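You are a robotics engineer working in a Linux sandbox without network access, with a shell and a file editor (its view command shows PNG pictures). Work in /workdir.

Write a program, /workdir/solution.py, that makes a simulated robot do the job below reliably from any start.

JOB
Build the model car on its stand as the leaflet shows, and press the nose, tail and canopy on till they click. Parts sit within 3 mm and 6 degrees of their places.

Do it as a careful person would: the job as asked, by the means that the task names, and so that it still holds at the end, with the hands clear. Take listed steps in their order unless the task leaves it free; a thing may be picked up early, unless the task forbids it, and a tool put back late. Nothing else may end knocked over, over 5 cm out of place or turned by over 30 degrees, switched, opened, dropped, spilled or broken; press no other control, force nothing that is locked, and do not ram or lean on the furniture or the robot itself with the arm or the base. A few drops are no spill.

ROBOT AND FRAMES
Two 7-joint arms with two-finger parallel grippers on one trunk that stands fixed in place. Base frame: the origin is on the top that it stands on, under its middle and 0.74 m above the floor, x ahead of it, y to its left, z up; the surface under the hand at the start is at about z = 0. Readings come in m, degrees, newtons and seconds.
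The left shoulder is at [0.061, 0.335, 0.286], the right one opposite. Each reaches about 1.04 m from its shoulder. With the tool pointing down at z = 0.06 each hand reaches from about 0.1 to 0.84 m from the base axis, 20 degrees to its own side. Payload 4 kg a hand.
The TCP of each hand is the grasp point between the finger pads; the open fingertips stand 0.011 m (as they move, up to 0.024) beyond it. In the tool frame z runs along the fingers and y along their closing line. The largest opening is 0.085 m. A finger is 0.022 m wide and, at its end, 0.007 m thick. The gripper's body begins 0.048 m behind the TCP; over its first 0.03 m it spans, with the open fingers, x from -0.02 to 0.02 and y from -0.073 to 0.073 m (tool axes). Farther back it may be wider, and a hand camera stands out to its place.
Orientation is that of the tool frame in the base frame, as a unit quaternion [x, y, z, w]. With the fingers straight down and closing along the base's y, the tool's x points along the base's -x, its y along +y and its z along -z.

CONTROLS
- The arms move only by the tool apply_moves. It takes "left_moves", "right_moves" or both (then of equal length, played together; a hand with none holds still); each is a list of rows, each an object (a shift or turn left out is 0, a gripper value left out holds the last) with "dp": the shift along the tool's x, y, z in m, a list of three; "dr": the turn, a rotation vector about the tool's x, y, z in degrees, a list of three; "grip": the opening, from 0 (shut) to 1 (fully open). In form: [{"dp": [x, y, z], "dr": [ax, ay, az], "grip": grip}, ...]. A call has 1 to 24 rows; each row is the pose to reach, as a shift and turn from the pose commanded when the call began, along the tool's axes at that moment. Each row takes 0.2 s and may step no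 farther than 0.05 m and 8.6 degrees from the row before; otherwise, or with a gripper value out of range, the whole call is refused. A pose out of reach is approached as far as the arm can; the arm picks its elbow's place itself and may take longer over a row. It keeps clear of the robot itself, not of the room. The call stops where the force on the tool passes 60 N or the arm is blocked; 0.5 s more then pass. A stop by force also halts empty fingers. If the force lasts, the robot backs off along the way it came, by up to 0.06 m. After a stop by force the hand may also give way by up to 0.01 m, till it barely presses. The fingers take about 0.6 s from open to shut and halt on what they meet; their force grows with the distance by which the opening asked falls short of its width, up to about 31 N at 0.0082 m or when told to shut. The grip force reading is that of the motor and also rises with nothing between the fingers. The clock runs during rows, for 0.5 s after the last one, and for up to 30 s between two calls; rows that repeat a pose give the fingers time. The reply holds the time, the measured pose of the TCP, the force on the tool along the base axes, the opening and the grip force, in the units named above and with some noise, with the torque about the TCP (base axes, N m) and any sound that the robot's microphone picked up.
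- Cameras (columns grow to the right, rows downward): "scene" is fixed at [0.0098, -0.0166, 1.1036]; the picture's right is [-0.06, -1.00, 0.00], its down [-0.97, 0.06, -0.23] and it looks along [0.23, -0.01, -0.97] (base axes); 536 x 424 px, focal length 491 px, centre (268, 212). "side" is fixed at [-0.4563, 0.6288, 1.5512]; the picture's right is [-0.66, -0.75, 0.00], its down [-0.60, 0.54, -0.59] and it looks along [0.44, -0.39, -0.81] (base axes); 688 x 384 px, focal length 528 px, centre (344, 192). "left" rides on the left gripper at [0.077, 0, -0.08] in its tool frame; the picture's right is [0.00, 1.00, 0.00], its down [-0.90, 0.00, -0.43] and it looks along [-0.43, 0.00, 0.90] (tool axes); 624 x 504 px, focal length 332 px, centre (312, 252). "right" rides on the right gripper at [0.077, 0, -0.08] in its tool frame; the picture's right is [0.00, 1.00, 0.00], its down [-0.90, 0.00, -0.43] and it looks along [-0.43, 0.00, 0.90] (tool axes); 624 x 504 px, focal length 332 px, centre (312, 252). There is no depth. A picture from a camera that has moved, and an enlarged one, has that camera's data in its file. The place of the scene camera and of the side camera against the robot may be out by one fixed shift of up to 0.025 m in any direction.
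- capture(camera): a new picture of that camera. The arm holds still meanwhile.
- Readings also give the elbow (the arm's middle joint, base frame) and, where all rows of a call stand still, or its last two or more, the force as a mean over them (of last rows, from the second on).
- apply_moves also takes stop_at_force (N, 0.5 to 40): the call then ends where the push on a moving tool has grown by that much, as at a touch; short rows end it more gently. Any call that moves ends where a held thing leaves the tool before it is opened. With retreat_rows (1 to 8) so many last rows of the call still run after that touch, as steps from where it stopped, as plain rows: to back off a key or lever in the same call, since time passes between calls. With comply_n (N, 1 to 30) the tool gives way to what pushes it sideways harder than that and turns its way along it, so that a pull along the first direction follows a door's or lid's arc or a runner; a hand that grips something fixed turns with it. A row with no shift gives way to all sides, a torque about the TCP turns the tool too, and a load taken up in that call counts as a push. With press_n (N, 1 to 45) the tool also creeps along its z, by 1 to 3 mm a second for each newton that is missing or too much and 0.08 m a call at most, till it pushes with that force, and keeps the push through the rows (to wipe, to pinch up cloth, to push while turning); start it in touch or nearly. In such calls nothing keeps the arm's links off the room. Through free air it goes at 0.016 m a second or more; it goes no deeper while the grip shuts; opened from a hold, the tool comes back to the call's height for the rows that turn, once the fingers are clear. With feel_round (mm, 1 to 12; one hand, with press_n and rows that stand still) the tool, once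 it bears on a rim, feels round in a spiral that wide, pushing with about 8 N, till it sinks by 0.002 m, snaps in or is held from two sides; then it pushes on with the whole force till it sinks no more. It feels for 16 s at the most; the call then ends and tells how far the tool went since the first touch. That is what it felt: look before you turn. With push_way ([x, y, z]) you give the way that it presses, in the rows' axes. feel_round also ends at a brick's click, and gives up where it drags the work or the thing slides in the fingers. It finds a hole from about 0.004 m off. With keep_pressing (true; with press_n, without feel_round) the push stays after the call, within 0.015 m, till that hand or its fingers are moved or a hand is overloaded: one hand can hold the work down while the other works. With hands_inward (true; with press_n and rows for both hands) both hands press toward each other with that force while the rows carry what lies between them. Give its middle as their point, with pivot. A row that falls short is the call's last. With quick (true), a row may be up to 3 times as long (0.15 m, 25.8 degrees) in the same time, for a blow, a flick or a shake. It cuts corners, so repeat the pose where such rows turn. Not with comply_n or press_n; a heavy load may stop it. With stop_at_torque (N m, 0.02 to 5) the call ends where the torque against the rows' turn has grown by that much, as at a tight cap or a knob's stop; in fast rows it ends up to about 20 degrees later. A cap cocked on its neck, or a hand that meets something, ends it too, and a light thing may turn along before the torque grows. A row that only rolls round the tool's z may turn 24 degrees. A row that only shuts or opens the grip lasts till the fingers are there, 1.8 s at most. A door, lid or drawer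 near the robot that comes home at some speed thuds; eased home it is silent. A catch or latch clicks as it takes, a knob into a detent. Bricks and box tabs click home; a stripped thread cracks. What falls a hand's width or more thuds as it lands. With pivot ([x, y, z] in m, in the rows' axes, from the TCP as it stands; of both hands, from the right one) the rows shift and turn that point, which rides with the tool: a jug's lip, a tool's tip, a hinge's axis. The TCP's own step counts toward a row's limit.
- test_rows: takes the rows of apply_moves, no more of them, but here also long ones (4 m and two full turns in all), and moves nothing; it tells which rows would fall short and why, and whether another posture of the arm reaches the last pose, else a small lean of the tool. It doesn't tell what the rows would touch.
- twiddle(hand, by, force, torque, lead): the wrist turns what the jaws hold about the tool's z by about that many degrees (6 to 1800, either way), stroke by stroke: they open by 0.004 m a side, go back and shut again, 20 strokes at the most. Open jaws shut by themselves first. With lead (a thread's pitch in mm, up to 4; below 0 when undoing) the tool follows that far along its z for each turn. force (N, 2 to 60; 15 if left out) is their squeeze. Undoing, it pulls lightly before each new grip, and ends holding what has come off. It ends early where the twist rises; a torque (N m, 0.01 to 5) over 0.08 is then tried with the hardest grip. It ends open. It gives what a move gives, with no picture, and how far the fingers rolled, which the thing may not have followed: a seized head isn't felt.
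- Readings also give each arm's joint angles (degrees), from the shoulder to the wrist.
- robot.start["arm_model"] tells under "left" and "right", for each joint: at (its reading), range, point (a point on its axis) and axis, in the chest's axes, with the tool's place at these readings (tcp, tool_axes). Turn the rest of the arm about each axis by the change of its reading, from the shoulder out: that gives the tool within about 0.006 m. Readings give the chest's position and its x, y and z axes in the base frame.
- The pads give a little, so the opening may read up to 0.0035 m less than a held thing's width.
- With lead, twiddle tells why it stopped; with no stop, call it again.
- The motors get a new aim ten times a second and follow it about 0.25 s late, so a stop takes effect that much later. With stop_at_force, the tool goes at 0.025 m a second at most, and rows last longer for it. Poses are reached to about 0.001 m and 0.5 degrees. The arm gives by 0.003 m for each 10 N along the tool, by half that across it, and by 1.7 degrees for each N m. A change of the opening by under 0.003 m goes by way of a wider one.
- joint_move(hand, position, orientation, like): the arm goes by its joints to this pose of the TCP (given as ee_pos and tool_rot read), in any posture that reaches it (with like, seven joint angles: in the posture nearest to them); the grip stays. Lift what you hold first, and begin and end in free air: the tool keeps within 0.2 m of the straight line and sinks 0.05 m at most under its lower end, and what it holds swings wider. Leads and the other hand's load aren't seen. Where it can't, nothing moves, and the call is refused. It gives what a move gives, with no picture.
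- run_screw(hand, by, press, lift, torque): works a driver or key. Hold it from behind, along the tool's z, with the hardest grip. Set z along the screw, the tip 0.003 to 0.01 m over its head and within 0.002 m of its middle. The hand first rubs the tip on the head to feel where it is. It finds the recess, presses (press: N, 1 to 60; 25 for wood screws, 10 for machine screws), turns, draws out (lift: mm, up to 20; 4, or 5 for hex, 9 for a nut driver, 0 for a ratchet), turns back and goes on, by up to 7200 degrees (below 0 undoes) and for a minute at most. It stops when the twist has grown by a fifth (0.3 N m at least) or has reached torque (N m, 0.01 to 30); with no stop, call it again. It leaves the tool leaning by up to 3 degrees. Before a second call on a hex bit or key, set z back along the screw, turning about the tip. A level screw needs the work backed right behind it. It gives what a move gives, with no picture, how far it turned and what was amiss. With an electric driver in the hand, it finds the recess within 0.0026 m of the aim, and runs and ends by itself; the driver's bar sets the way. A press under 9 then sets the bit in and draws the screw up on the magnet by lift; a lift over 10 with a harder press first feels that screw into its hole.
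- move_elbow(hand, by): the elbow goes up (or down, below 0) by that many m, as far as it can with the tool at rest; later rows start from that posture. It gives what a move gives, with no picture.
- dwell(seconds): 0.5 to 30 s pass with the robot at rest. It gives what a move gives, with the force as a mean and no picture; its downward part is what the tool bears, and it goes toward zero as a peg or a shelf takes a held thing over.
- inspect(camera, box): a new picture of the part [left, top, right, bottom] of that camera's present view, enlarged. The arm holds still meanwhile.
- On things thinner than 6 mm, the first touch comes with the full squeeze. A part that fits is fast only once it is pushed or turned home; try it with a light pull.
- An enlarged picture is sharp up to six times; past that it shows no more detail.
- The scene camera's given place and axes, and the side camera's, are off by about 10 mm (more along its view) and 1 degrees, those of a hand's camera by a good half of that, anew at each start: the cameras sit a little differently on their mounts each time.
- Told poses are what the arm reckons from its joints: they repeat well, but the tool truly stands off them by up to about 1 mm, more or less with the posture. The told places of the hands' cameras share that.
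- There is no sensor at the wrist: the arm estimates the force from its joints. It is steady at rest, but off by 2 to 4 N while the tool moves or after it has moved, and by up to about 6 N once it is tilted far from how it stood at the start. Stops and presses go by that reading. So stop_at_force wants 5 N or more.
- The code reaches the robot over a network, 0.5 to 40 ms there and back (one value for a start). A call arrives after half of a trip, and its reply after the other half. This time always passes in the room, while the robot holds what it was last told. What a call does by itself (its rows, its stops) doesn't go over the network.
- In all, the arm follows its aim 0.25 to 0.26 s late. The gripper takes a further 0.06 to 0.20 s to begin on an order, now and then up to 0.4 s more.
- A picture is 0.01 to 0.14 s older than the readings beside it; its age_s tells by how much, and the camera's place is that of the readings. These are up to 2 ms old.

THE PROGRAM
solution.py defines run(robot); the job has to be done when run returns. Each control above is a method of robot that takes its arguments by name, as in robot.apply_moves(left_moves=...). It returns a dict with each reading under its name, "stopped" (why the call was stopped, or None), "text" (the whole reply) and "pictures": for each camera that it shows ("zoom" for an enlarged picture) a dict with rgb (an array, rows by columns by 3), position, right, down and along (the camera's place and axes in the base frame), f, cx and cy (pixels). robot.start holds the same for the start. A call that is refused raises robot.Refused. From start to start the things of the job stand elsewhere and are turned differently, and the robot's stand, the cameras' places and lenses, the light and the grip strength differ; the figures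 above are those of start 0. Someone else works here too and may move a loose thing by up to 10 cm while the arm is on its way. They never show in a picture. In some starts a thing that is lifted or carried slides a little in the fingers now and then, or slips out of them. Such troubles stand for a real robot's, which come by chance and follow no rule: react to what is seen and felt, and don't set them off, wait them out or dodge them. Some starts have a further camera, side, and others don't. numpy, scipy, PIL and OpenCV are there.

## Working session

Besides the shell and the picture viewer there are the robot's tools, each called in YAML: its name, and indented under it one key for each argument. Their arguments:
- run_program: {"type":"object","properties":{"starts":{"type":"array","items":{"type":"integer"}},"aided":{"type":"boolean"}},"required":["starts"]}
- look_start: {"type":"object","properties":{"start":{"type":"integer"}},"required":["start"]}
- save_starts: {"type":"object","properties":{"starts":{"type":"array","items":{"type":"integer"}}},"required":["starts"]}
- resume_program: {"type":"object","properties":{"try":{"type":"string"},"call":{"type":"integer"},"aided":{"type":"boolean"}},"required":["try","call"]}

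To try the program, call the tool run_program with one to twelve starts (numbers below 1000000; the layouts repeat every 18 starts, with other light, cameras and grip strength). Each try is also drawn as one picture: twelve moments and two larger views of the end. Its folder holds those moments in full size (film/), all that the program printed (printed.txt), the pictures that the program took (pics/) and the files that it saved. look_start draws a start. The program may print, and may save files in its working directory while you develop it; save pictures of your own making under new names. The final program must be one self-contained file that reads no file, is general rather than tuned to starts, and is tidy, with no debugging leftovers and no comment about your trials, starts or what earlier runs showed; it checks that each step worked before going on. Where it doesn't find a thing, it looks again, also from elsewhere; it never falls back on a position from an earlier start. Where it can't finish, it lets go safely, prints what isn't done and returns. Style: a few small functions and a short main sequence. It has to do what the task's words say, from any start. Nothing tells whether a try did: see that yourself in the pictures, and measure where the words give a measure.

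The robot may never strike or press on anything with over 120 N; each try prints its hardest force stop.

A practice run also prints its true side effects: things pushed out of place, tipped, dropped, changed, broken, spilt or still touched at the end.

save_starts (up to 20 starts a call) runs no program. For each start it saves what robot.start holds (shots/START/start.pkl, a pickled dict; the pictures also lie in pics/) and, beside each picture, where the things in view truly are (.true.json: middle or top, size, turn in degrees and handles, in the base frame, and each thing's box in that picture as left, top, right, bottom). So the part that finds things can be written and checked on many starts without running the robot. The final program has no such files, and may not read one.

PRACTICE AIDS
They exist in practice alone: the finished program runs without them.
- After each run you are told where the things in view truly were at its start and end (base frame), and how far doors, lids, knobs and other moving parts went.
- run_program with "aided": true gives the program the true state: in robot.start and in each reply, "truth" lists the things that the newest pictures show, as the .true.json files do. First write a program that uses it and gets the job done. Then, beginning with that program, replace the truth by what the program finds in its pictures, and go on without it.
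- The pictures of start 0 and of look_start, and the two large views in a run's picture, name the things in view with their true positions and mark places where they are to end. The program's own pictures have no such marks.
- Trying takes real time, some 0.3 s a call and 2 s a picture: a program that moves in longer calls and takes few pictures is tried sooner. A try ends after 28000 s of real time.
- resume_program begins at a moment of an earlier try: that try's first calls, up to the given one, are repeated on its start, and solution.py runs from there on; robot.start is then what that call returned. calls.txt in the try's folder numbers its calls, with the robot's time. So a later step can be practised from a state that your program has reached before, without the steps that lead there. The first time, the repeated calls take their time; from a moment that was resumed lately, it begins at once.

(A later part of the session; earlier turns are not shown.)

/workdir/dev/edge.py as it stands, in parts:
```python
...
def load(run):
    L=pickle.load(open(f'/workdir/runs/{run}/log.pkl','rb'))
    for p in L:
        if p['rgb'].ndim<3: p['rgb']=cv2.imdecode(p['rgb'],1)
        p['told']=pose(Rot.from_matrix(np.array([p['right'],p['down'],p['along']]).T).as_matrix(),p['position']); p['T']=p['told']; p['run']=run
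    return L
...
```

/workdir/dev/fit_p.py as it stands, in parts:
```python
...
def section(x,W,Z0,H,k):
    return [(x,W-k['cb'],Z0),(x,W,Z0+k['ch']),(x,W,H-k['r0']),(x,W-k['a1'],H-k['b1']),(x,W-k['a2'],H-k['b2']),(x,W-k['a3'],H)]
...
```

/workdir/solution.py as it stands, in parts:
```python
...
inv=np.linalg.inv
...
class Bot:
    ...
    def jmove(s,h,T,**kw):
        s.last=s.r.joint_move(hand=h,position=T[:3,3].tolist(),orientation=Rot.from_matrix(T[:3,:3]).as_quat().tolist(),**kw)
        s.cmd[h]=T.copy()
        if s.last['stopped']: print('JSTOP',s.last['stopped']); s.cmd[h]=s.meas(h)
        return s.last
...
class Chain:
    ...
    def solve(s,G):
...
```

```bash
cd /workdir; mkdir -p src
cat > build.sh <<'EOF'
#!/bin/bash
cd /workdir
python3 - "$@" <<'PY'
import sys,glob
parts=[open(f).read().strip('\n') for f in sorted(glob.glob('src/*.py'))+sys.argv[1:]]
open('solution.py','w').write('\n\n\n'.join(parts)+'\n')
open('dev/sol.py','w').write('\n\n\n'.join(parts[:len(parts)-len(sys.argv[1:])])+'\n')
PY
python3 -m py_compile solution.py
EOF
chmod +x build.sh
cat > src/1_geometry.py <<'EOF'
"""Builds the model car on its stand, in the order of the leaflet.

Each part has a small solid model whose edges are fitted to the hand cameras' pictures: to find
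it, to see how it sits in the fingers, and to check it on the car. Poses are 4 x 4 matrices in m.
The car's frame lies on the table under the stand's middle, x to the car's front and z up.
"""
from dataclasses import dataclass, replace
from functools import cache, cached_property
from itertools import product

import cv2
import numpy as np
from numpy.linalg import inv, norm
from scipy.optimize import least_squares
from scipy.spatial import ConvexHull
from scipy.spatial.transform import Rotation

MM = 0.001
X, Y, Z = np.eye(3)
SIDES = (1, -1)


class Setback(Exception):
    """A step did not work; it may be tried again after a new look."""


# ---------------------------------------------------------------- geometry

def pose(position=(0, 0, 0), rotation=np.eye(3)):
    matrix = np.eye(4)
    matrix[:3, :3], matrix[:3, 3] = rotation, position
    return matrix


def turn(axis, degrees, about=(0, 0, 0)):
    rotation = cv2.Rodrigues(np.radians(degrees) * np.asarray(axis, float))[0]
    return pose(about - rotation @ about, rotation)


def twist(vector, about=(0, 0, 0)):
    """The motion given as a shift and a rotation vector."""
    return pose(vector[:3]) @ turn(vector[3:], np.degrees(1), about)


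def frame(position, z, x):
    """The pose with this z axis whose x axis is nearest to the given one."""
    z = unit(z)
    y = unit(np.cross(z, x))
    return pose(position, np.column_stack([np.cross(y, z), y, z]))


def unit(vectors):
    return vectors / (norm(vectors, axis=-1, keepdims=True) + 1e-12)


def apply(matrix, points):
    return points @ matrix[:3, :3].T + matrix[:3, 3]


def rotation_vector(matrix):
    return Rotation.from_matrix(matrix[..., :3, :3]).as_rotvec(degrees=True)


def between(start, end, share):
    step = inv(start) @ end
    return start @ pose(step[:3, 3] * share) @ turn(rotation_vector(step), share)


class Shape:
    """A union of convex pieces, each given by its corners in mm."""

    def __init__(self, pieces, crease=24):
        self.hulls = [ConvexHull(np.asarray(piece) * MM) for piece in pieces]
        self.corners = np.vstack([hull.points[hull.vertices] for hull in self.hulls])
        self.centre = (self.corners.min(0) + self.corners.max(0)) / 2
        self.radius = norm(self.corners - self.centre, axis=1).max()
        planes = [np.unique(hull.equations.round(6), axis=0) for hull in self.hulls]
        self.planes = np.vstack(planes).astype(np.float32)
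        self.firsts = np.cumsum([0] + [len(p) for p in planes[:-1]])
        edges = [(hull.points[np.delete(hull.simplices[face], k)], hull.equations[[face, other], :3])
                 for hull in self.hulls for (face, k), other in np.ndenumerate(hull.neighbors) if other > face]
        ends, normals = map(np.array, zip(*edges))
        flatness = (normals[:, 0] * normals[:, 1]).sum(1)
        bent = flatness < 0.99995
        self.ends, self.normals = ends[bent], normals[bent]
        self.sharp = flatness[bent] < np.cos(np.radians(crease))

    def heights(self, points):
        return points.astype(np.float32) @ self.planes[:, :3].T + self.planes[:, 3]

    def distance(self, points):
        """Roughly how far the points lie outside (below 0: inside)."""
        return np.maximum.reduceat(self.heights(points), self.firsts, 1).min(1)

    def hides(self, points, eye, grow=-0.03 * MM):
        """Which points' lines of sight to the eye pass through the shape."""
        near, far = self.heights(points) - np.float32(grow), self.heights(eye) - np.float32(grow)
        crossing, entering = near / (near - far + np.float32(1e-12)), near > far
        enter = np.maximum.reduceat(np.where(entering, crossing, 0), self.firsts, 1)
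        leave = np.minimum.reduceat(np.where(entering, 1, crossing), self.firsts, 1)
        return (enter < leave).any(1)

    def outline(self, eye, count):
        """Points and directions along the contours and creases that the eye sees."""
        facing = np.einsum('efk,ek->ef', self.normals, eye - self.ends[:, 0]) > 0
        shown = np.flatnonzero((facing[:, 0] != facing[:, 1]) | (facing[:, 0] & self.sharp))
        spans = self.ends[shown, 1] - self.ends[shown, 0]
        reached = np.cumsum(norm(spans, axis=1))
        marks = (np.arange(count) + 0.5) * reached[-1] / count
        edge = np.searchsorted(reached, marks)
        ways = unit(spans[edge])
        points = self.ends[shown[edge], 1] - ways * (reached[edge] - marks)[:, None]
        keep = ~self.hides(points, eye)
        return points[keep], ways[keep]

    @cached_property
    def cloud(self):
        """Points all over the surface, a few mm apart."""
        points = [self.corners]
        for triangle in np.vstack([hull.points[hull.simplices] for hull in self.hulls]):
            steps = int(np.ptp(triangle, axis=0).max() / (1.5 * MM)) + 1
            a, b = np.triu_indices(steps + 1)
            points.append(np.column_stack([a, b - a, steps - b]) @ triangle / steps)
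        points = np.vstack(points)
        return points[np.unique(np.rint(points / (2.5 * MM)), axis=0, return_index=True)[1]]

    @cached_property
    def rests(self):
        """The directions in the shape that can point up while it lies still."""
        faces = ConvexHull(self.corners).equations
        weight = np.average([hull.points.mean(0) for hull in self.hulls], 0, [hull.volume for hull in self.hulls])
        found = []
        for up in -faces[np.argsort(-faces[:, :3] @ weight - faces[:, 3]), :3]:
            leaned = unit(up + 0.03 * np.array(list(product((0, 1, -1), repeat=3))))
            heights = ((weight - self.corners) @ leaned.T).max(0)
            if heights[0] < heights.min() + 0.03 * MM and all(up @ other < 0.97 for other in found):
                found.append(up)
        return found


@dataclass(eq=False)
class Body:
    """A shape at a pose."""
    shape: Shape
    pose: np.ndarray

    @property
    def centre(self):
        return apply(self.pose, self.shape.centre)

    @property
    def corners(self):
        return apply(self.pose, self.shape.corners)

    @property
    def cloud(self):
        return apply(self.pose, self.shape.cloud)

    def moved(self, motion):
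        return replace(self, pose=motion @ self.pose)

    def distance(self, points):
        return self.shape.distance(apply(inv(self.pose), points))

    def hides(self, points, eye, grow):
        rays = unit(points - eye)
        hidden = norm(np.cross(rays, self.centre - eye), axis=1) < self.shape.radius + grow
        if hidden.any():
            back = inv(self.pose)
            hidden[hidden] = self.shape.hides(apply(back, points[hidden]), apply(back, eye), grow)
        return hidden
EOF
cat > src/2_models.py <<'EOF'
# ---------------------------------------------------------------- the kit and the hand, in mm

def box(xs, ys, zs):
    """A box's corners; a single number stands for that much to either side."""
    return np.array(list(product(*[(-s, s) if np.isscalar(s) else s for s in (xs, ys, zs)])), float)


def block(x, y, half_x, half_y, bottom, top, bevel=1.6):
    """A box with bevelled upper edges."""
    return np.vstack([box(half_x, half_y, (bottom, top - bevel)),
                      box(half_x - bevel, half_y - bevel, (top,))]) + (x, y, 0)


def both_sides(points):
    return np.vstack([points, np.multiply(points, (1, -1, 1))])


def lathe(profile, facets=24):
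    """A round piece about the y axis, from pairs of y and radius."""
    angles = np.arange(facets) * 2 * np.pi / facets
    return np.array([(r * np.cos(a), y, r * np.sin(a)) for y, r in profile for a in angles])


def rod(start, end, radius):
    ring = Rotation.align_vectors([np.subtract(end, start)], [Y])[0].apply(lathe([(0, radius)], 8))
    return np.vstack([ring + start, ring + end])


def flank(x, side, top):
    """One side of the bodywork's cross-section."""
    return [(x, side - 2, 0), (x, side, 6), (x, side, top - 5.8), (x, side - 0.9, top - 3),
            (x, side - 3.4, top - 0.7), (x, side - 7, top)]


def shell(sections):
    """The nose or tail from its cross-sections, and its wheel arch."""
    xs, sides, _ = zip(*sections)
    rim = [(22 + 19.5 * np.cos(a), 6.5 + 19.5 * np.sin(a), 0.15) for a in np.linspace(0, np.pi, 13)]
    arch = [(x, np.interp(x, xs, sides) + out, z) for x, z, out in rim + [(2.5, 0, -1.85), (41.5, 0, -1.85)]]
    return [both_sides([point for section in sections for point in flank(*section)]), both_sides(arch)]


def chassis_pieces():
    pieces = [box(100, 31, (34, 40)), block(36.1, 0, 3, 8, 50, 56.7), block(-36.1, 0, 3, 4, 50, 56.7)]
    prong = [(9, 40), (9, 54), (5.85, 54), (3.35, 51.4), (3.35, 40)]
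    for s in SIDES:
        half = [box(50, (31, 44), (34, 40)), box((43.75, 49.3), 29, (40, 67.4)), block(94.1, 0, 4, 13, 40, 53),
                box((31.1, 41), 20, (40, 50)), box((26.1, 27.6), 21.5, (40, 44)), box(26.1, (20, 21.5), (40, 44))]
        for t in SIDES:
            half.append(block(30, 37.5 * t, 6, 2.5, 40, 50))
            half += [np.array([(72 + u * x, t * y, z) for x, z in prong for y in (23, 31)]) for u in SIDES]
        pieces += [piece * (s, s, 1) for piece in half]
    return pieces


class Part(Shape):
    """A kind of loose part, upright and facing along x.

    A hold is (point between the pads, closing line, width, how far the fingertips pass that point).
    """

    def __init__(self, name, colour, pieces, holds, crease=24, reversible=False):
        super().__init__(pieces, crease)
        self.name, self.colour, self.holds, self.reversible = name, colour, holds, reversible


BOARD = Shape([box(400, (-110, 190), (0, 12))])
STAND = Shape([box(125, 62, (12, 28))])
CHASSIS = Shape(chassis_pieces())
WHEELS = Part('wheel set', 'dark',
              [lathe([(34 * s, 16), (35.5 * s, 17.5), (44 * s, 17.5), (45.5 * s, 16)], 32) for s in SIDES]
              + [lathe([(-34, 3), (34, 3)], 16), lathe([(-16, 5), (-15, 6), (15, 6), (16, 5)], 16)],
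              [((0, 0, 0), X, 12, 5)], reversible=True)
BATTERY = Part('battery block', 'blue', [np.vstack([box(24, 18, (1.3, 10)), box(22.7, 16.7, (0,))])],
               [((0, 0, 6), Y, 36, 3), ((0, 0, 6), X, 48, 3)], reversible=True)
FLOOR = Part('cabin floor', 'beige',
             [np.vstack([box(43.1, 27.1, (1.3, 8)), box(41.8, 25.8, (0,))]), block(32, 0, 3, 12, 8, 15.4)]
             + [block(-12, 11.5 * s, 6, 4, 8, 14.4) for s in SIDES],
             [((0, 0, 5), Y, 54, 3.5)])
SEAT = Part('seat', 'tan',
            [block(0, 0, 14, 9, 0, 9.5, 1.5),
             both_sides([(-13.9, 9, 8.5), (-5.8, 9, 8.5), (-18, 9, 24), (-11.5, 9, 24), (-19, 5, 30), (-14, 5, 30)])],
            [((-13, 0, 19), (0.94, 0, 0.34), 7, 6), ((-5, 0, 10), Y, 18, 7)])
DASHBOARD = Part('dashboard', 'dark',
                 [block(0, 0, 7, 24, 0, 15, 2),
                  lathe([(-0.7, 6.6), (0, 7), (0.7, 6.6)], 12)[:, [1, 0, 2]] + (-10.8, 11.6, 13)],
                 [((-2, 0, 8), Y, 48, 5), ((0, -10, 8), X, 14, 5)])
PANEL = Part('side panel', 'orange',
             [[point for x in (-49.5, 49.5) for point in flank(x, 8, 35) + [(x, -8, 0), (x, -8, 35)]],
              box(6, (7, 8.4), (23.5, 25.4))],
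             [((0, 0, 27), Y, 16, 5)], crease=50)
NOSE = Part('nose', 'orange', shell([(0, 46, 35), (22, 46, 33.7), (40, 45, 29.6), (52, 41.5, 24), (58, 35, 17.2)]),
            [((29, 0, 16), X, 58, 2)], crease=50)
TAIL = Part('tail', 'orange',
            [piece * (-1, 1, 1) for piece in shell([(0, 46, 35), (40, 46, 35), (54, 43, 34), (58, 38, 31)])]
            + [block(-43, 22 * s, 5, 2, 34.8, 41.4, 1.2) for s in SIDES],
            [((-29, 0, 27), X, 58, 4)], crease=50)
CANOPY = Part('canopy', 'orange',
              [np.vstack([box(49.4, 29.4, (1.4, 9.5)), box(47.9, 27.9, (0,))]), block(-9, 0, 23, 24.5, 27.4, 30, 2.5)]
              + [rod((x, 28.4 * s, 9.4), (top, 23.5 * s, 27.5), 1.2)
                 for x, top in ((48.5, 13), (-48.5, -31)) for s in SIDES],
              [((-3, 0, 8), Y, 59, 3)], crease=50)
WING = Part('rear wing', 'dark',
            [np.vstack([box(12, 42, (13.5, 16.5)), box(10.6, 42, (18,))])]
            + [box(8.5, (17.2 * s, 26.8 * s), (0, 13.5)) for s in SIDES],
            [((0, 0, 15), X, 24, 6)], reversible=True)


@dataclass(eq=False)
class Step:
    """A part's place in the car's frame (mm), and the point on it to press till it clicks, if it must."""
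    part: Part
    position: tuple
    yaw: float = 0
    press_at: tuple = None

    @property
    def place(self):
        return pose(np.multiply(self.position, MM)) @ turn(Z, self.yaw)


LEAFLET = [Step(WHEELS, (72, 0, 46.5)), Step(WHEELS, (-72, 0, 46.5)),
           Step(BATTERY, (0, 0, 40)),
           Step(FLOOR, (0, 0, 50)),
           Step(SEAT, (-12, 11.5, 58)), Step(SEAT, (-12, -11.5, 58)), Step(DASHBOARD, (32, 0, 58)),
           Step(PANEL, (0, 38, 40)), Step(PANEL, (0, -38, 40), yaw=180),
           Step(TAIL, (-50, 0, 40), press_at=(-35, 0, 35)), Step(NOSE, (50, 0, 40), press_at=(33, 0, 32)),
           Step(CANOPY, (0, 0, 67.4), press_at=(-3, 0, 30)),
           Step(WING, (-93, 0, 75))]


def fingertip(opening):
    """How far the fingertips stand beyond the TCP (m): they swing forward as they shut."""
    return np.sqrt(0.0568 ** 2 - (opening / 2 - 0.0054) ** 2) - 0.032


@cache
def hand_shape(opening):
    """The gripper and its camera in the tool's frame, at an opening in whole mm."""
    tip, pad = fingertip(opening * MM) / MM, opening / 2
    finger = [box(11, (pad, pad + 7.5), (tip - 38, tip)), box(8, (pad + 7, pad + 13), (tip - 42, tip - 6.5)),
              np.vstack([box(15, (pad, pad + 28), (tip - 38,)), box(20, (pad, 62 + pad / 4), (tip - 80, tip - 104)),
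                         box(20, (pad, pad + 32), (tip - 48,))])]
    return Shape([piece * (1, s, 1) for piece in finger for s in SIDES]
                 + [box(20, 42, (-100, -48)), box((-53, 40), 40, (-200, -84)), box((40, 98), 16, (-125, -82)),
                    box((40, 80), 45, (-162, -140))])


def hand_at(tool, opening):
    return Body(hand_shape(round(opening / MM)), tool)
EOF
cat > src/3_vision.py <<'EOF'
# ---------------------------------------------------------------- fitting models to pictures

class View:
    """A picture with its camera's pose, corrected by the mount's error, and the hand that blocks it."""

    def __init__(self, picture, mount=np.eye(4), blockers=()):
        axes = np.column_stack([picture[name] for name in ('right', 'down', 'along')])
        self.told = pose(picture['position'], Rotation.from_matrix(axes).as_matrix())
        self.pose = self.told @ mount
        self.rgb, self.f, self.blockers = np.asarray(picture['rgb']), picture['f'], list(blockers)
        self.middle = np.array([picture['cx'], picture['cy']]) - 0.5
        self.size = np.array(self.rgb.shape[1::-1])
        self.levels = {}

    @property
    def eye(self):
        return self.pose[:3, 3]

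    def project(self, points):
        local = (points - self.eye) @ self.pose[:3, :3]
        return local[..., :2] / np.maximum(local[..., 2:], 0.01) * self.f + self.middle

    def on_level(self, pixels, height):
        """Where the pixels' rays meet a level plane."""
        rays = (pixels - self.middle) / self.f @ self.pose[:3, :2].T + self.pose[:3, 2]
        return self.eye + rays * (height - self.eye[2]) / np.minimum(rays[..., 2:], -0.01)

    def scale(self, point):
        """Pixels per metre at that point."""
        return self.f / max((point - self.eye) @ self.pose[:3, 2], 0.03)

    def mask(self, bodies):
        canvas = np.zeros(self.rgb.shape[:2], np.uint8)
        for body in bodies:
            for hull in body.shape.hulls:
                points = apply(body.pose, hull.points)
                if ((points - self.eye) @ self.pose[:3, 2]).max() > 0.04:
                    cv2.fillConvexPoly(canvas, cv2.convexHull(np.rint(self.project(points)).astype(np.int32)), 1)
        return canvas > 0

    def gradients(self, blur):
        """The colour gradients to the right and downward, in units of the picture's grain."""
        level = max(0, round(2 * np.log2(blur)))
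        if level not in self.levels:
            smooth = cv2.GaussianBlur(np.sqrt(self.rgb.astype(np.float32) + 10), (0, 0), 2 ** (level / 2))
            slopes = [cv2.Sobel(smooth, -1, *order) * 2 ** (level / 2) / 8 for order in ((1, 0), (0, 1))]
            grain = max(np.median(norm(slopes[0][::7, ::7], axis=2)), 0.02)
            self.levels[level] = [slope / np.float32(grain) for slope in slopes]
        return self.levels[level]

    def edges(self, bodies, others=(), count=400):
        """The bodies' visible edge points: in space, in the picture, and their normals in the picture."""
        found = []
        for body in bodies:
            points, ways = body.shape.outline(apply(inv(body.pose), self.eye), count)
            points, ways = apply(body.pose, points), ways @ body.pose[:3, :3].T
            pixels = self.project(points)
            keep = ((pixels > 3) & (pixels < self.size - 4)).all(1)
            for blocker in [*self.blockers, *others, *bodies]:
                if blocker is not body:
                    grow = 1.2 * MM if blocker in self.blockers else -0.1 * MM
                    keep[keep] = ~blocker.hides(points[keep], self.eye, grow)
            normals = unit(self.project(points + ways * MM) - pixels)[:, ::-1] * (1, -1)
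            found.append(np.hstack([points, pixels, normals])[keep])
        return np.hsplit(np.vstack(found), (3, 5))

    def nearest_edges(self, pixels, normals, reach):
        """Along each normal, the offset (pixels) and the strength of the likeliest edge within reach."""
        step = max(reach / 8, 0.6)
        offsets = np.arange(-9, 10) * step
        slope = 0
        for aside in (-2.5, 0, 2.5):
            at = (pixels + aside * normals[:, ::-1] * (1, -1))[:, None] + offsets[:, None] * normals[:, None]
            for image, share in zip(self.gradients(reach / 7), normals.T):
                slope = slope + cv2.remap(image, at.astype(np.float32), None, cv2.INTER_LINEAR) * share[:, None, None]
        slope = norm(slope, axis=2) / 3
        before, here, after = slope[:, :-2], slope[:, 1:-1], slope[:, 2:]
        places = offsets[1:-1] + step * np.clip((before - after) / np.minimum(before - 2 * here + after, -1e-6), -1, 1) / 2
        strengths = np.where((here > before) & (here >= after), here, 0)
        best = np.arange(len(pixels)), (np.sqrt(strengths) * np.exp(-1.4 * (places / reach) ** 2)).argmax(1)
        return places[best], strengths[best]

    def best_shift(self, pixels, normals, reach, step):
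        """The shift in the picture that lays the edge points best on edges of their direction, and its score."""
        if ('field', round(step)) not in self.levels:
            right, down = self.gradients(0.8 * step)
            field = np.dstack([(right ** 2 - down ** 2).sum(2), 2 * (right * down).sum(2)])
            self.levels['field', round(step)] = field / (norm(field, axis=2, keepdims=True) + 25)
        span = np.arange(-round(reach / step), round(reach / step) + 1) * step
        shifts = np.stack(np.meshgrid(span, span), -1).reshape(-1, 2).astype(np.float32)
        field = cv2.remap(self.levels['field', round(step)], shifts[:, None] + pixels.astype(np.float32), None,
                          cv2.INTER_NEAREST)
        u, v = normals.astype(np.float32).T
        scores = np.maximum(field[..., 0] * (u * u - v * v) + field[..., 1] * (2 * u * v), 0).mean(1)
        return shifts[scores.argmax()], scores.max()


def slide(view, body, reach, others=(), count=200):
    """Shifts a body across the line of sight to where it matches best; gives the score and the body."""
    _, pixels, normals = view.edges([body], others, count)
    if len(pixels) < 10:
        return 0, body
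    scale = view.scale(body.centre)
    shift, score = view.best_shift(pixels, normals, reach * scale, max(1.3 * MM * scale, 1))
    return score, body.moved(pose(view.pose[:3, :2] @ shift / scale))


def fit(view, bodies, reaches, others=(), slack=(0.01, 0.3), count=400):
    """The common motion that lays the bodies' edges on the picture's.

    The edges are sought within each of the reaches (mm) in turn; slack is the shift (m) and
    turn (rad) by which the bodies' poses may be expected to be wrong.
    """
    centre = np.mean([body.centre for body in bodies], axis=0)
    scale, total, stiffness = view.scale(centre), np.zeros(6), np.repeat(slack, 3) ** -2.0
    motion = np.eye(4)
    for reach in np.maximum(np.multiply(reaches, MM * scale), 2):
        points, pixels, normals = view.edges([body.moved(motion) for body in bodies], others, count)
        if len(points) < 10:
            break
        offsets, strengths = view.nearest_edges(pixels, normals, reach)
        inward = -((pixels - view.middle) * normals).sum(1, keepdims=True) / view.f
        pull = np.hstack([normals, inward]) @ view.pose[:3, :3].T * view.f / ((points - view.eye) @ view.pose[:3, 2:3])
        jacobian = np.hstack([pull, np.cross(points - apply(motion, centre), pull)])
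        trust, step = np.clip((strengths - 1.5) / 3, 0, 1) / reach ** 2, np.zeros(6)
        for tolerance in (0.6, 0.4, 0.25):
            weighted = jacobian.T * trust / (1 + ((offsets - jacobian @ step) / (tolerance * reach)) ** 2) ** 2
            step = np.linalg.solve(weighted @ jacobian + np.diag(stiffness), weighted @ offsets - stiffness * total)
        total += step
        motion = twist(step, apply(motion, centre)) @ motion
    return motion


def support(view, body, others=()):
    """The share of a body's visible edges that the picture shows right there."""
    _, pixels, normals = view.edges([body], others, 600)
    if len(pixels) < 30:
        return 0
    tolerance = max(0.2 * MM * view.scale(body.centre), 0.8)
    offsets, strengths = view.nearest_edges(pixels, normals, 2.5 * tolerance)
    return np.mean((np.abs(offsets) < tolerance) * np.clip(strengths - 1.2, 0, 1))


def refine(view, body, others=(), reaches=(4, 3, 2, 1.3, 0.8, 0.5), **options):
    """Fits one body; gives its support and the body."""
    body = body.moved(fit(view, [body], reaches, others, **options))
    return support(view, body, others), body


def best(scored):
    return max(scored, key=lambda entry: entry[0], default=(0, None))
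EOF
cat > src/5_arm.py <<'EOF'
# ---------------------------------------------------------------- the arms

TRAVEL_HEIGHT = 0.16
WRIST = 0.31
FULLY_OPEN = 0.085


class Arm:
    """One arm with its gripper and camera. Its readings are a little off, so it has its own idea of the car's pose."""

    def __init__(self, robot, name):
        self.robot, self.name, self.reply = robot, name, robot.start
        self.side = 1 if name == 'left' else -1
        model, chest = robot.start['arm_model'][name], robot.start['chest position']
        self.zero, self.limits = np.radians(model['at']), np.array(model['range'])
        self.pivots, self.axes = np.add(model['point'], chest), unit(np.array(model['axis']))
        self.zero_tool = frame(np.add(model['tcp'], chest), np.array(model['tool_axes'][2]), model['tool_axes'][0])
        self.aim = self.tool
        self.camera = inv(self.tool) @ View(robot.start['pictures'][name]).told
        self.mount, self.car = np.eye(4), None

    def reading(self, what):
        return np.array(self.reply[f'{self.name}_{what}'])

    @property
    def tool(self):
        return pose(self.reading('ee_pos'), Rotation.from_quat(self.reading('tool_rot')).as_matrix())

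    @property
    def opening(self):
        return float(self.reading('width'))

    def forward(self, angles):
        """For rows of joint angles (rad): the tool's poses, and the joints' places and axes."""
        chain, places, axes = np.tile(np.eye(4), (len(angles), 1, 1)), [], []
        for pivot, axis, change in zip(self.pivots, self.axes, (angles - self.zero).T):
            places.append(chain[:, :3, :3] @ pivot + chain[:, :3, 3])
            axes.append(chain[:, :3, :3] @ axis)
            link = np.tile(np.eye(4), (len(angles), 1, 1))
            link[:, :3, :3] = Rotation.from_rotvec(np.outer(change, axis)).as_matrix()
            link[:, :3, 3] = pivot - link[:, :3, :3] @ pivot
            chain = chain @ link
        return chain @ self.zero_tool, np.stack(places, 1), np.stack(axes, 1)

    def postures(self, tools):
        """Elbow-up joint angles for tool poses, and the degrees left to the nearest limit (below 0: out of reach)."""
        tools = np.reshape(tools, (-1, 4, 4))
        wrists = tools[:, :3, 3] - WRIST * tools[:, :3, 2]
        angles = np.tile(np.radians([0, 25, 0, 90, 0, 60, 0]), (len(tools), 1))
        angles[:, 0] = np.arctan2(*(wrists - self.pivots[0]).T[1::-1]) * self.axes[0, 2]
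        for round_ in range(16):
            reached, places, axes = self.forward(angles)
            wrist = reached[:, :3, 3] - WRIST * reached[:, :3, 2]
            turns = np.radians(rotation_vector(tools @ inv(reached)))
            if round_ == 0:
                angles[:, 6] = (turns * axes[:, 6]).sum(1)
                continue
            error = np.hstack([wrists - wrist, 0.3 * turns])
            effect = np.concatenate([np.cross(axes, wrist[:, None] - places), 0.3 * axes], 2)
            effect[:, 2] = 0
            step = (effect @ np.linalg.solve(effect.swapaxes(1, 2) @ effect + 1e-4 * np.eye(6), error[..., None]))[..., 0]
            angles += step / np.maximum(1, 2 * np.abs(step).max(1, keepdims=True))
        angles = (np.degrees(angles) + 180) % 360 - 180
        spare = np.minimum(angles - self.limits[:, 0], self.limits[:, 1] - angles).min(1)
        return angles, np.where(norm(error, axis=1) < 0.002, spare, -90)

    def call(self, control, **arguments):
        """Runs one of the robot's controls; gives why it stopped early, if it did."""
        try:
            self.reply = control(**arguments)
        except self.robot.Refused as refusal:
            raise Setback(f'the {self.name} arm refused: {refusal}') from refusal
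        return self.reply['stopped']

    def follow(self, path, opening=None, **options):
        """Moves through the poses, a row each; gives why it stopped early, if it did."""
        grip = {} if opening is None else {'grip': float(np.clip(opening / FULLY_OPEN, 0, 1))}
        for first in range(0, len(path), 24):
            steps = inv(self.aim) @ np.array(path[first:first + 24])
            rows = [{'dp': step[:3, 3].tolist(), 'dr': rotation_vector(step).tolist(), **grip} for step in steps]
            stopped = self.call(self.robot.apply_moves, **{f'{self.name}_moves': rows}, **options)
            self.aim = self.aim @ steps[-1]
            if 'out of reach' in self.reply['text']:
                stopped = stopped or 'out of reach'
            if stopped:
                self.aim = self.tool
                return stopped
        return None

    def glide(self, waypoints, opening=None, pace=1.0):
        """Moves through free air along the waypoints, easing in and out, and comes to rest."""
        poses = np.array([self.aim, *waypoints])
        steps = inv(poses[:-1]) @ poses[1:]
        rows = np.maximum(norm(steps[:, :3, 3], axis=1) / 0.045, norm(rotation_vector(steps), axis=1) / 8) / pace
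        marks = np.concatenate([[0], np.cumsum(rows + 1e-6)])
        speeds = np.array([0.4] + [1] * int(marks[-1] + 0.95) + [0.5, 0.15, 0])
        places = np.interp(np.cumsum(speeds) / speeds.sum() * marks[-1], marks, np.arange(len(marks)))
        legs = np.minimum(places.astype(int), len(steps) - 1)
        stopped = self.follow([between(poses[k], poses[k + 1], at - k) for k, at in zip(legs, places)], opening)
        if stopped:
            raise Setback(stopped)

    def travel(self, goal, opening=None):
        """Goes up, across as the joints would swing, and down to the goal."""
        start, end = (pose(Z * max(TRAVEL_HEIGHT - tool[2, 3], 0)) @ tool for tool in (self.aim, goal))
        first, last = self.postures([start, end])[0]
        if np.abs(first - self.reading('joint angles')).max() > 100:
            self.glide([start])
            self.swing(end, last)
            return self.glide([goal], opening)
        across = self.forward(np.radians(np.linspace(first, last, 12)))[0]
        across[:, 2, 3] = np.linspace(start[2, 3], end[2, 3], 12)
        across[:, 0, 3] = np.minimum(across[:, 0, 3], max(start[0, 3], end[0, 3], 0.35))
        return self.glide([start, *across[1:-1], end, goal], opening)

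    def swing(self, goal, angles):
        """Changes the arm's posture on the way to the goal."""
        stopped = self.call(self.robot.joint_move, hand=self.name, position=goal[:3, 3].tolist(), like=angles.tolist(),
                            orientation=Rotation.from_matrix(goal[:3, :3]).as_quat().tolist())
        self.aim = self.tool if stopped else goal
        if stopped:
            raise Setback(stopped)

    def look(self, points=None, border=0.0):
        """A picture from the hand, enlarged to these points and a border (m) round them."""
        hand = [hand_at(self.tool, self.opening)]
        if points is None:
            return View(self.robot.capture(camera=self.name)['pictures'][self.name], self.mount, hand)
        whole = View(self.robot.start['pictures'][self.name])
        whole.pose = self.tool @ self.camera @ self.mount
        pixels = np.clip(whole.project(points), 0, whole.size)
        needed = np.ptp(pixels, axis=0) + 2 * border * whole.scale(points.mean(0))
        size = whole.size * np.clip((needed / whole.size).max(), 1 / 6, 0.98)
        corner = np.clip((pixels.min(0) + pixels.max(0) - size) / 2, 0, whole.size - size)
        reply = self.robot.inspect(camera=self.name, box=[round(value) for value in (*corner, *(corner + size))])
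        return View(reply['pictures']['zoom'], self.mount, hand)

    def facing(self, point, distance, heading, lean=0):
        """The tool pose whose camera looks at the point from the side given by heading (degrees about z)."""
        tool = turn(Z, heading) @ turn(Y, lean) @ frame((0, 0, 0), -Z, X)
        return pose(point - apply(tool @ self.camera, distance * unit(Z - 0.1 * Y))) @ tool
EOF
cat > dev/t_stand.py <<'EOF'
from sol import *
import pickle,json,time
def find_stand(view):
    xs,ys=np.meshgrid(np.arange(0.0,0.7,0.004),np.arange(-0.6,0.6,0.004))
    ground=np.dstack([xs,ys,np.full_like(xs,0.034)])
    plan=cv2.remap(np.log(view.rgb.astype(np.float32).mean(2)+10),view.project(ground).astype(np.float32),None,cv2.INTER_LINEAR,borderMode=cv2.BORDER_REPLICATE)
    out=[]
    for yaw in range(-180,0,3):
        x,y,_=np.abs(apply(turn(Z,-yaw),ground[:81,:81]-ground[40,40])).transpose(2,0,1)/MM
        pattern=np.select([(x<100)&(y<31)|(x<50)&(y<44),(x<125)&(y<62)],[1,0],0.5).astype(np.float32)
        sc=np.nan_to_num(cv2.matchTemplate(plan,pattern,cv2.TM_CCOEFF_NORMED,mask=((x<140)&(y<77)).astype(np.float32)),posinf=0)
        r,c=np.unravel_index(sc.argmax(),sc.shape); out.append((sc.max(),(ground[r+40,c+40],yaw)))
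    return best(out)
for s in range(18):
    d=pickle.load(open(f'../shots/{s}/start.pkl','rb')); t=time.time()
    print(s,find_stand(View(d['pictures']['scene'])),round(time.time()-t,2))
for p in (WHEELS,BATTERY,FLOOR,SEAT,DASHBOARD,PANEL,NOSE,TAIL,CANOPY,WING): print(p.name,len(p.planes),len(p.cloud),np.round(p.rests,2).tolist()[:9])
EOF
./build.sh; cd dev; OMP_NUM_THREADS=1 python3 t_stand.py
```

```text
0 (np.float32(0.72470015), (array([ 0.308, -0.116,  0.034]), -90)) 0.35
1 (np.float32(0.6992174), (array([ 0.336, -0.048,  0.034]), -93)) 0.34
2 (np.float32(0.7308755), (array([0.292, 0.104, 0.034]), -93)) 0.34
3 (np.float32(0.6021328), (array([0.3  , 0.02 , 0.034]), -93)) 0.34
4 (np.float32(0.73390096), (array([ 0.324, -0.164,  0.034]), -93)) 0.34
5 (np.float32(0.7504792), (array([ 0.26 , -0.084,  0.034]), -90)) 0.33
6 (np.float32(0.6309871), (array([ 0.296, -0.008,  0.034]), -87)) 0.33
7 (np.float32(0.6701949), (array([ 0.312, -0.032,  0.034]), -93)) 0.33
8 (np.float32(0.64501196), (array([ 0.236, -0.032,  0.034]), -90)) 0.34
9 (np.float32(0.67048156), (array([ 0.34 , -0.028,  0.034]), -93)) 0.33
10 (np.float32(0.6629447), (array([ 0.316, -0.004,  0.034]), -93)) 0.33
11 (np.float32(0.7294057), (array([ 0.296, -0.016,  0.034]), -90)) 0.33
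12 (np.float32(0.5839848), (array([ 0.312, -0.008,  0.034]), -90)) 0.33
13 (np.float32(0.71904826), (array([ 0.308, -0.112,  0.034]), -90)) 0.34
14 (np.float32(0.6810518), (array([0.292, 0.028, 0.034]), -90)) 0.33
15 (np.float32(0.7049742), (array([0.328, 0.044, 0.034]), -93)) 0.33
16 (np.float32(0.5763587), (array([ 0.288, -0.008,  0.034]), -87)) 0.33
17 (np.float32(0.66945755), (array([ 0.308, -0.092,  0.034]), -87)) 0.32
wheel set 264 1422 [[-1.0, 0.0, -0.1], [-0.63, -0.0, 0.77], [0.77, 0.0, -0.63], [0.47, -0.0, 0.88], [-0.63, -0.0, -0.77], [-0.88, 0.0, 0.47], [-0.29, -0.0, 0.96], [-0.88, -0.0, -0.47], [0.29, -0.0, -0.96]]
battery block 10 834 [[0.0, 0.0, 1.0], [0.0, 0.0, -1.0], [-0.0, 1.0, -0.0], [-0.0, -1.0, 0.0], [-1.0, 0.0, 0.0], [1.0, 0.0, 0.0]]
cabin floor 40 2023 [[-0.0, -0.0, 1.0], [0.02, -0.0, -1.0], [0.0, -1.0, -0.0], [-0.0, 1.0, -0.0], [-1.0, -0.0, -0.0], [1.0, 0.0, 0.0]]
seat 20 555 [[0.0, -1.0, 0.0], [0.0, 1.0, 0.0], [-0.61, 0.0, -0.79], [0.99, 0.0, 0.16], [-0.0, -0.0, 1.0], [-0.39, -0.68, -0.62], [-0.39, 0.68, -0.62]]
dashboard 36 578 [[-0.3, -0.0, -0.95], [-1.0, 0.0, 0.0], [-0.71, 0.0, -0.71], [0.0, 0.15, -0.99], [-0.0, -0.0, 1.0], [0.99, 0.14, 0.04], [0.82, 0.0, 0.58], [0.0, -1.0, 0.0], [0.0, 1.0, 0.0]]
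side panel 16 1768 [[0.0, -1.0, 0.02], [0.0, 1.0, -0.0], [-0.0, -0.19, -0.98], [-0.0, -0.0, 1.0], [1.0, -0.0, 0.0], [-1.0, -0.0, -0.0]]
nose 74 4381 [[-0.22, -0.0, -0.98], [-0.0, -0.0, 1.0], [-1.0, 0.0, -0.0], [1.0, 0.0, 0.0], [-0.05, 1.0, 0.01], [-0.05, -1.0, 0.01], [-0.29, 0.96, -0.0], [-0.29, -0.96, -0.0], [-0.05, 0.95, 0.32]]
tail 79 4569 [[-0.0, -0.0, 1.0], [-0.16, 0.0, -0.99], [1.0, 0.0, -0.0], [0.68, 0.0, -0.73], [-1.0, -0.0, -0.0], [-0.0, 1.0, 0.0], [-0.0, -1.0, -0.0], [-0.0, -0.96, 0.29], [-0.0, 0.96, 0.29]]
canopy 60 3366 [[0.0, 0.0, 1.0], [0.0, 0.0, -1.0], [-0.46, 0.0, -0.89], [0.0, -1.0, 0.02], [-0.0, 1.0, 0.02], [-0.0, -0.97, -0.26], [0.0, 0.97, -0.26], [1.0, 0.0, 0.0], [-1.0, -0.0, -0.0]]
rear wing 20 1088 [[0.0, 0.0, -1.0], [0.97, -0.0, 0.25], [-0.97, 0.0, 0.25], [-1.0, -0.0, -0.0], [1.0, 0.0, 0.0], [0.0, -0.0, 1.0]]
```

```bash
cd /workdir && ls -la . src dev runs v | head -120 && cat build.sh
```

```text
.:
total 80
drwxr-xr-x 10 agent agent  4096 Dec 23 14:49 .
drwxr-xr-x 22 root  root   4096 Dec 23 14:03 ..
drwxr-xr-x  2 agent agent  4096 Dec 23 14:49 __pycache__
-rwxr-xr-x  1 agent agent   330 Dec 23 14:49 build.sh
drwxr-xr-x  2 agent agent  4096 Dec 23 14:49 dev
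drwxr-xr-x  2 agent agent  4096 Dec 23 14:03 pics
drwxr-xr-x  6 agent agent  4096 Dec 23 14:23 runs
drwxr-xr-x 20 agent agent  4096 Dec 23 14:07 shots
-rw-r--r--  1 agent agent 30203 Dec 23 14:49 solution.py
drwxr-xr-x  2 agent agent  4096 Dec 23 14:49 src
drwxr-xr-x  3 agent agent  4096 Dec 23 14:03 start0
drwxr-xr-x  2 agent agent  4096 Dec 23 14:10 v

dev:
total 100
drwxr-xr-x  2 agent agent  4096 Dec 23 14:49 .
drwxr-xr-x 10 agent agent  4096 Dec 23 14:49 ..
-rw-r--r--  1 agent agent  2718 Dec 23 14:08 base.py
-rw-r--r--  1 agent agent   988 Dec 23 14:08 e1.py
-rw-r--r--  1 agent agent   865 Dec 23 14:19 e2.py
-rw-r--r--  1 agent agent  2030 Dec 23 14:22 e3.py
-rw-r--r--  1 agent agent  7408 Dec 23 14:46 edge.py
-rw-r--r--  1 agent agent  2861 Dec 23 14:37 fit_ch.py
-rw-r--r--  1 agent agent  5578 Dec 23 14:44 fit_p.py
-rw-r--r--  1 agent agent   502 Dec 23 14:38 he.pkl
-rw-r--r--  1 agent agent  2388 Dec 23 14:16 kin.py
-rw-r--r--  1 agent agent  1290 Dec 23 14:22 meas.py
-rw-r--r--  1 agent agent   774 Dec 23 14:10 mont.py
-rw-r--r--  1 agent agent  1286 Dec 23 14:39 parts.py
-rw-r--r--  1 agent agent 30203 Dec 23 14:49 sol.py
-rw-r--r--  1 agent agent  1156 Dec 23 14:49 t_stand.py

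runs:
total 24
drwxr-xr-x  6 agent agent 4096 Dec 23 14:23 .
drwxr-xr-x 10 agent agent 4096 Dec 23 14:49 ..
drwxr-xr-x  4 agent agent 4096 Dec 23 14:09 002_start0
drwxr-xr-x  4 agent agent 4096 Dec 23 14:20 003_start1
drwxr-xr-x  4 agent agent 4096 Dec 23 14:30 004_start1
drwxr-xr-x  4 agent agent 4096 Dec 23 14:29 004_start2

src:
total 44
drwxr-xr-x  2 agent agent 4096 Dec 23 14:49 .
drwxr-xr-x 10 agent agent 4096 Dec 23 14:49 ..
-rw-r--r--  1 agent agent 6824 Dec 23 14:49 1_geometry.py
-rw-r--r--  1 agent agent 7322 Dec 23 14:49 2_models.py
-rw-r--r--  1 agent agent 8223 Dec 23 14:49 3_vision.py
-rw-r--r--  1 agent agent 7828 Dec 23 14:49 5_arm.py

v:
total 14328
drwxr-xr-x  2 agent agent    4096 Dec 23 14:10 .
drwxr-xr-x 10 agent agent    4096 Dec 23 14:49 ..
-rw-r--r--  1 agent agent 1594991 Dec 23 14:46 a.png
-rw-r--r--  1 agent agent 1603406 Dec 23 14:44 b.png
-rw-r--r--  1 agent agent 3810820 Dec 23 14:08 scenes0.png
-rw-r--r--  1 agent agent 3768791 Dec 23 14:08 scenes1.png
-rw-r--r--  1 agent agent 3871531 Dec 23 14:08 scenes2.png
#!/bin/bash
cd /workdir
python3 - "$@" <<'PY'
import sys,glob
parts=[open(f).read().strip('\n') for f in sorted(glob.glob('src/*.py'))+sys.argv[1:]]
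open('solution.py','w').write('\n\n\n'.join(parts)+'\n')
open('dev/sol.py','w').write('\n\n\n'.join(parts[:len(parts)-len(sys.argv[1:])])+'\n')
PY
python3 -m py_compile solution.py
```

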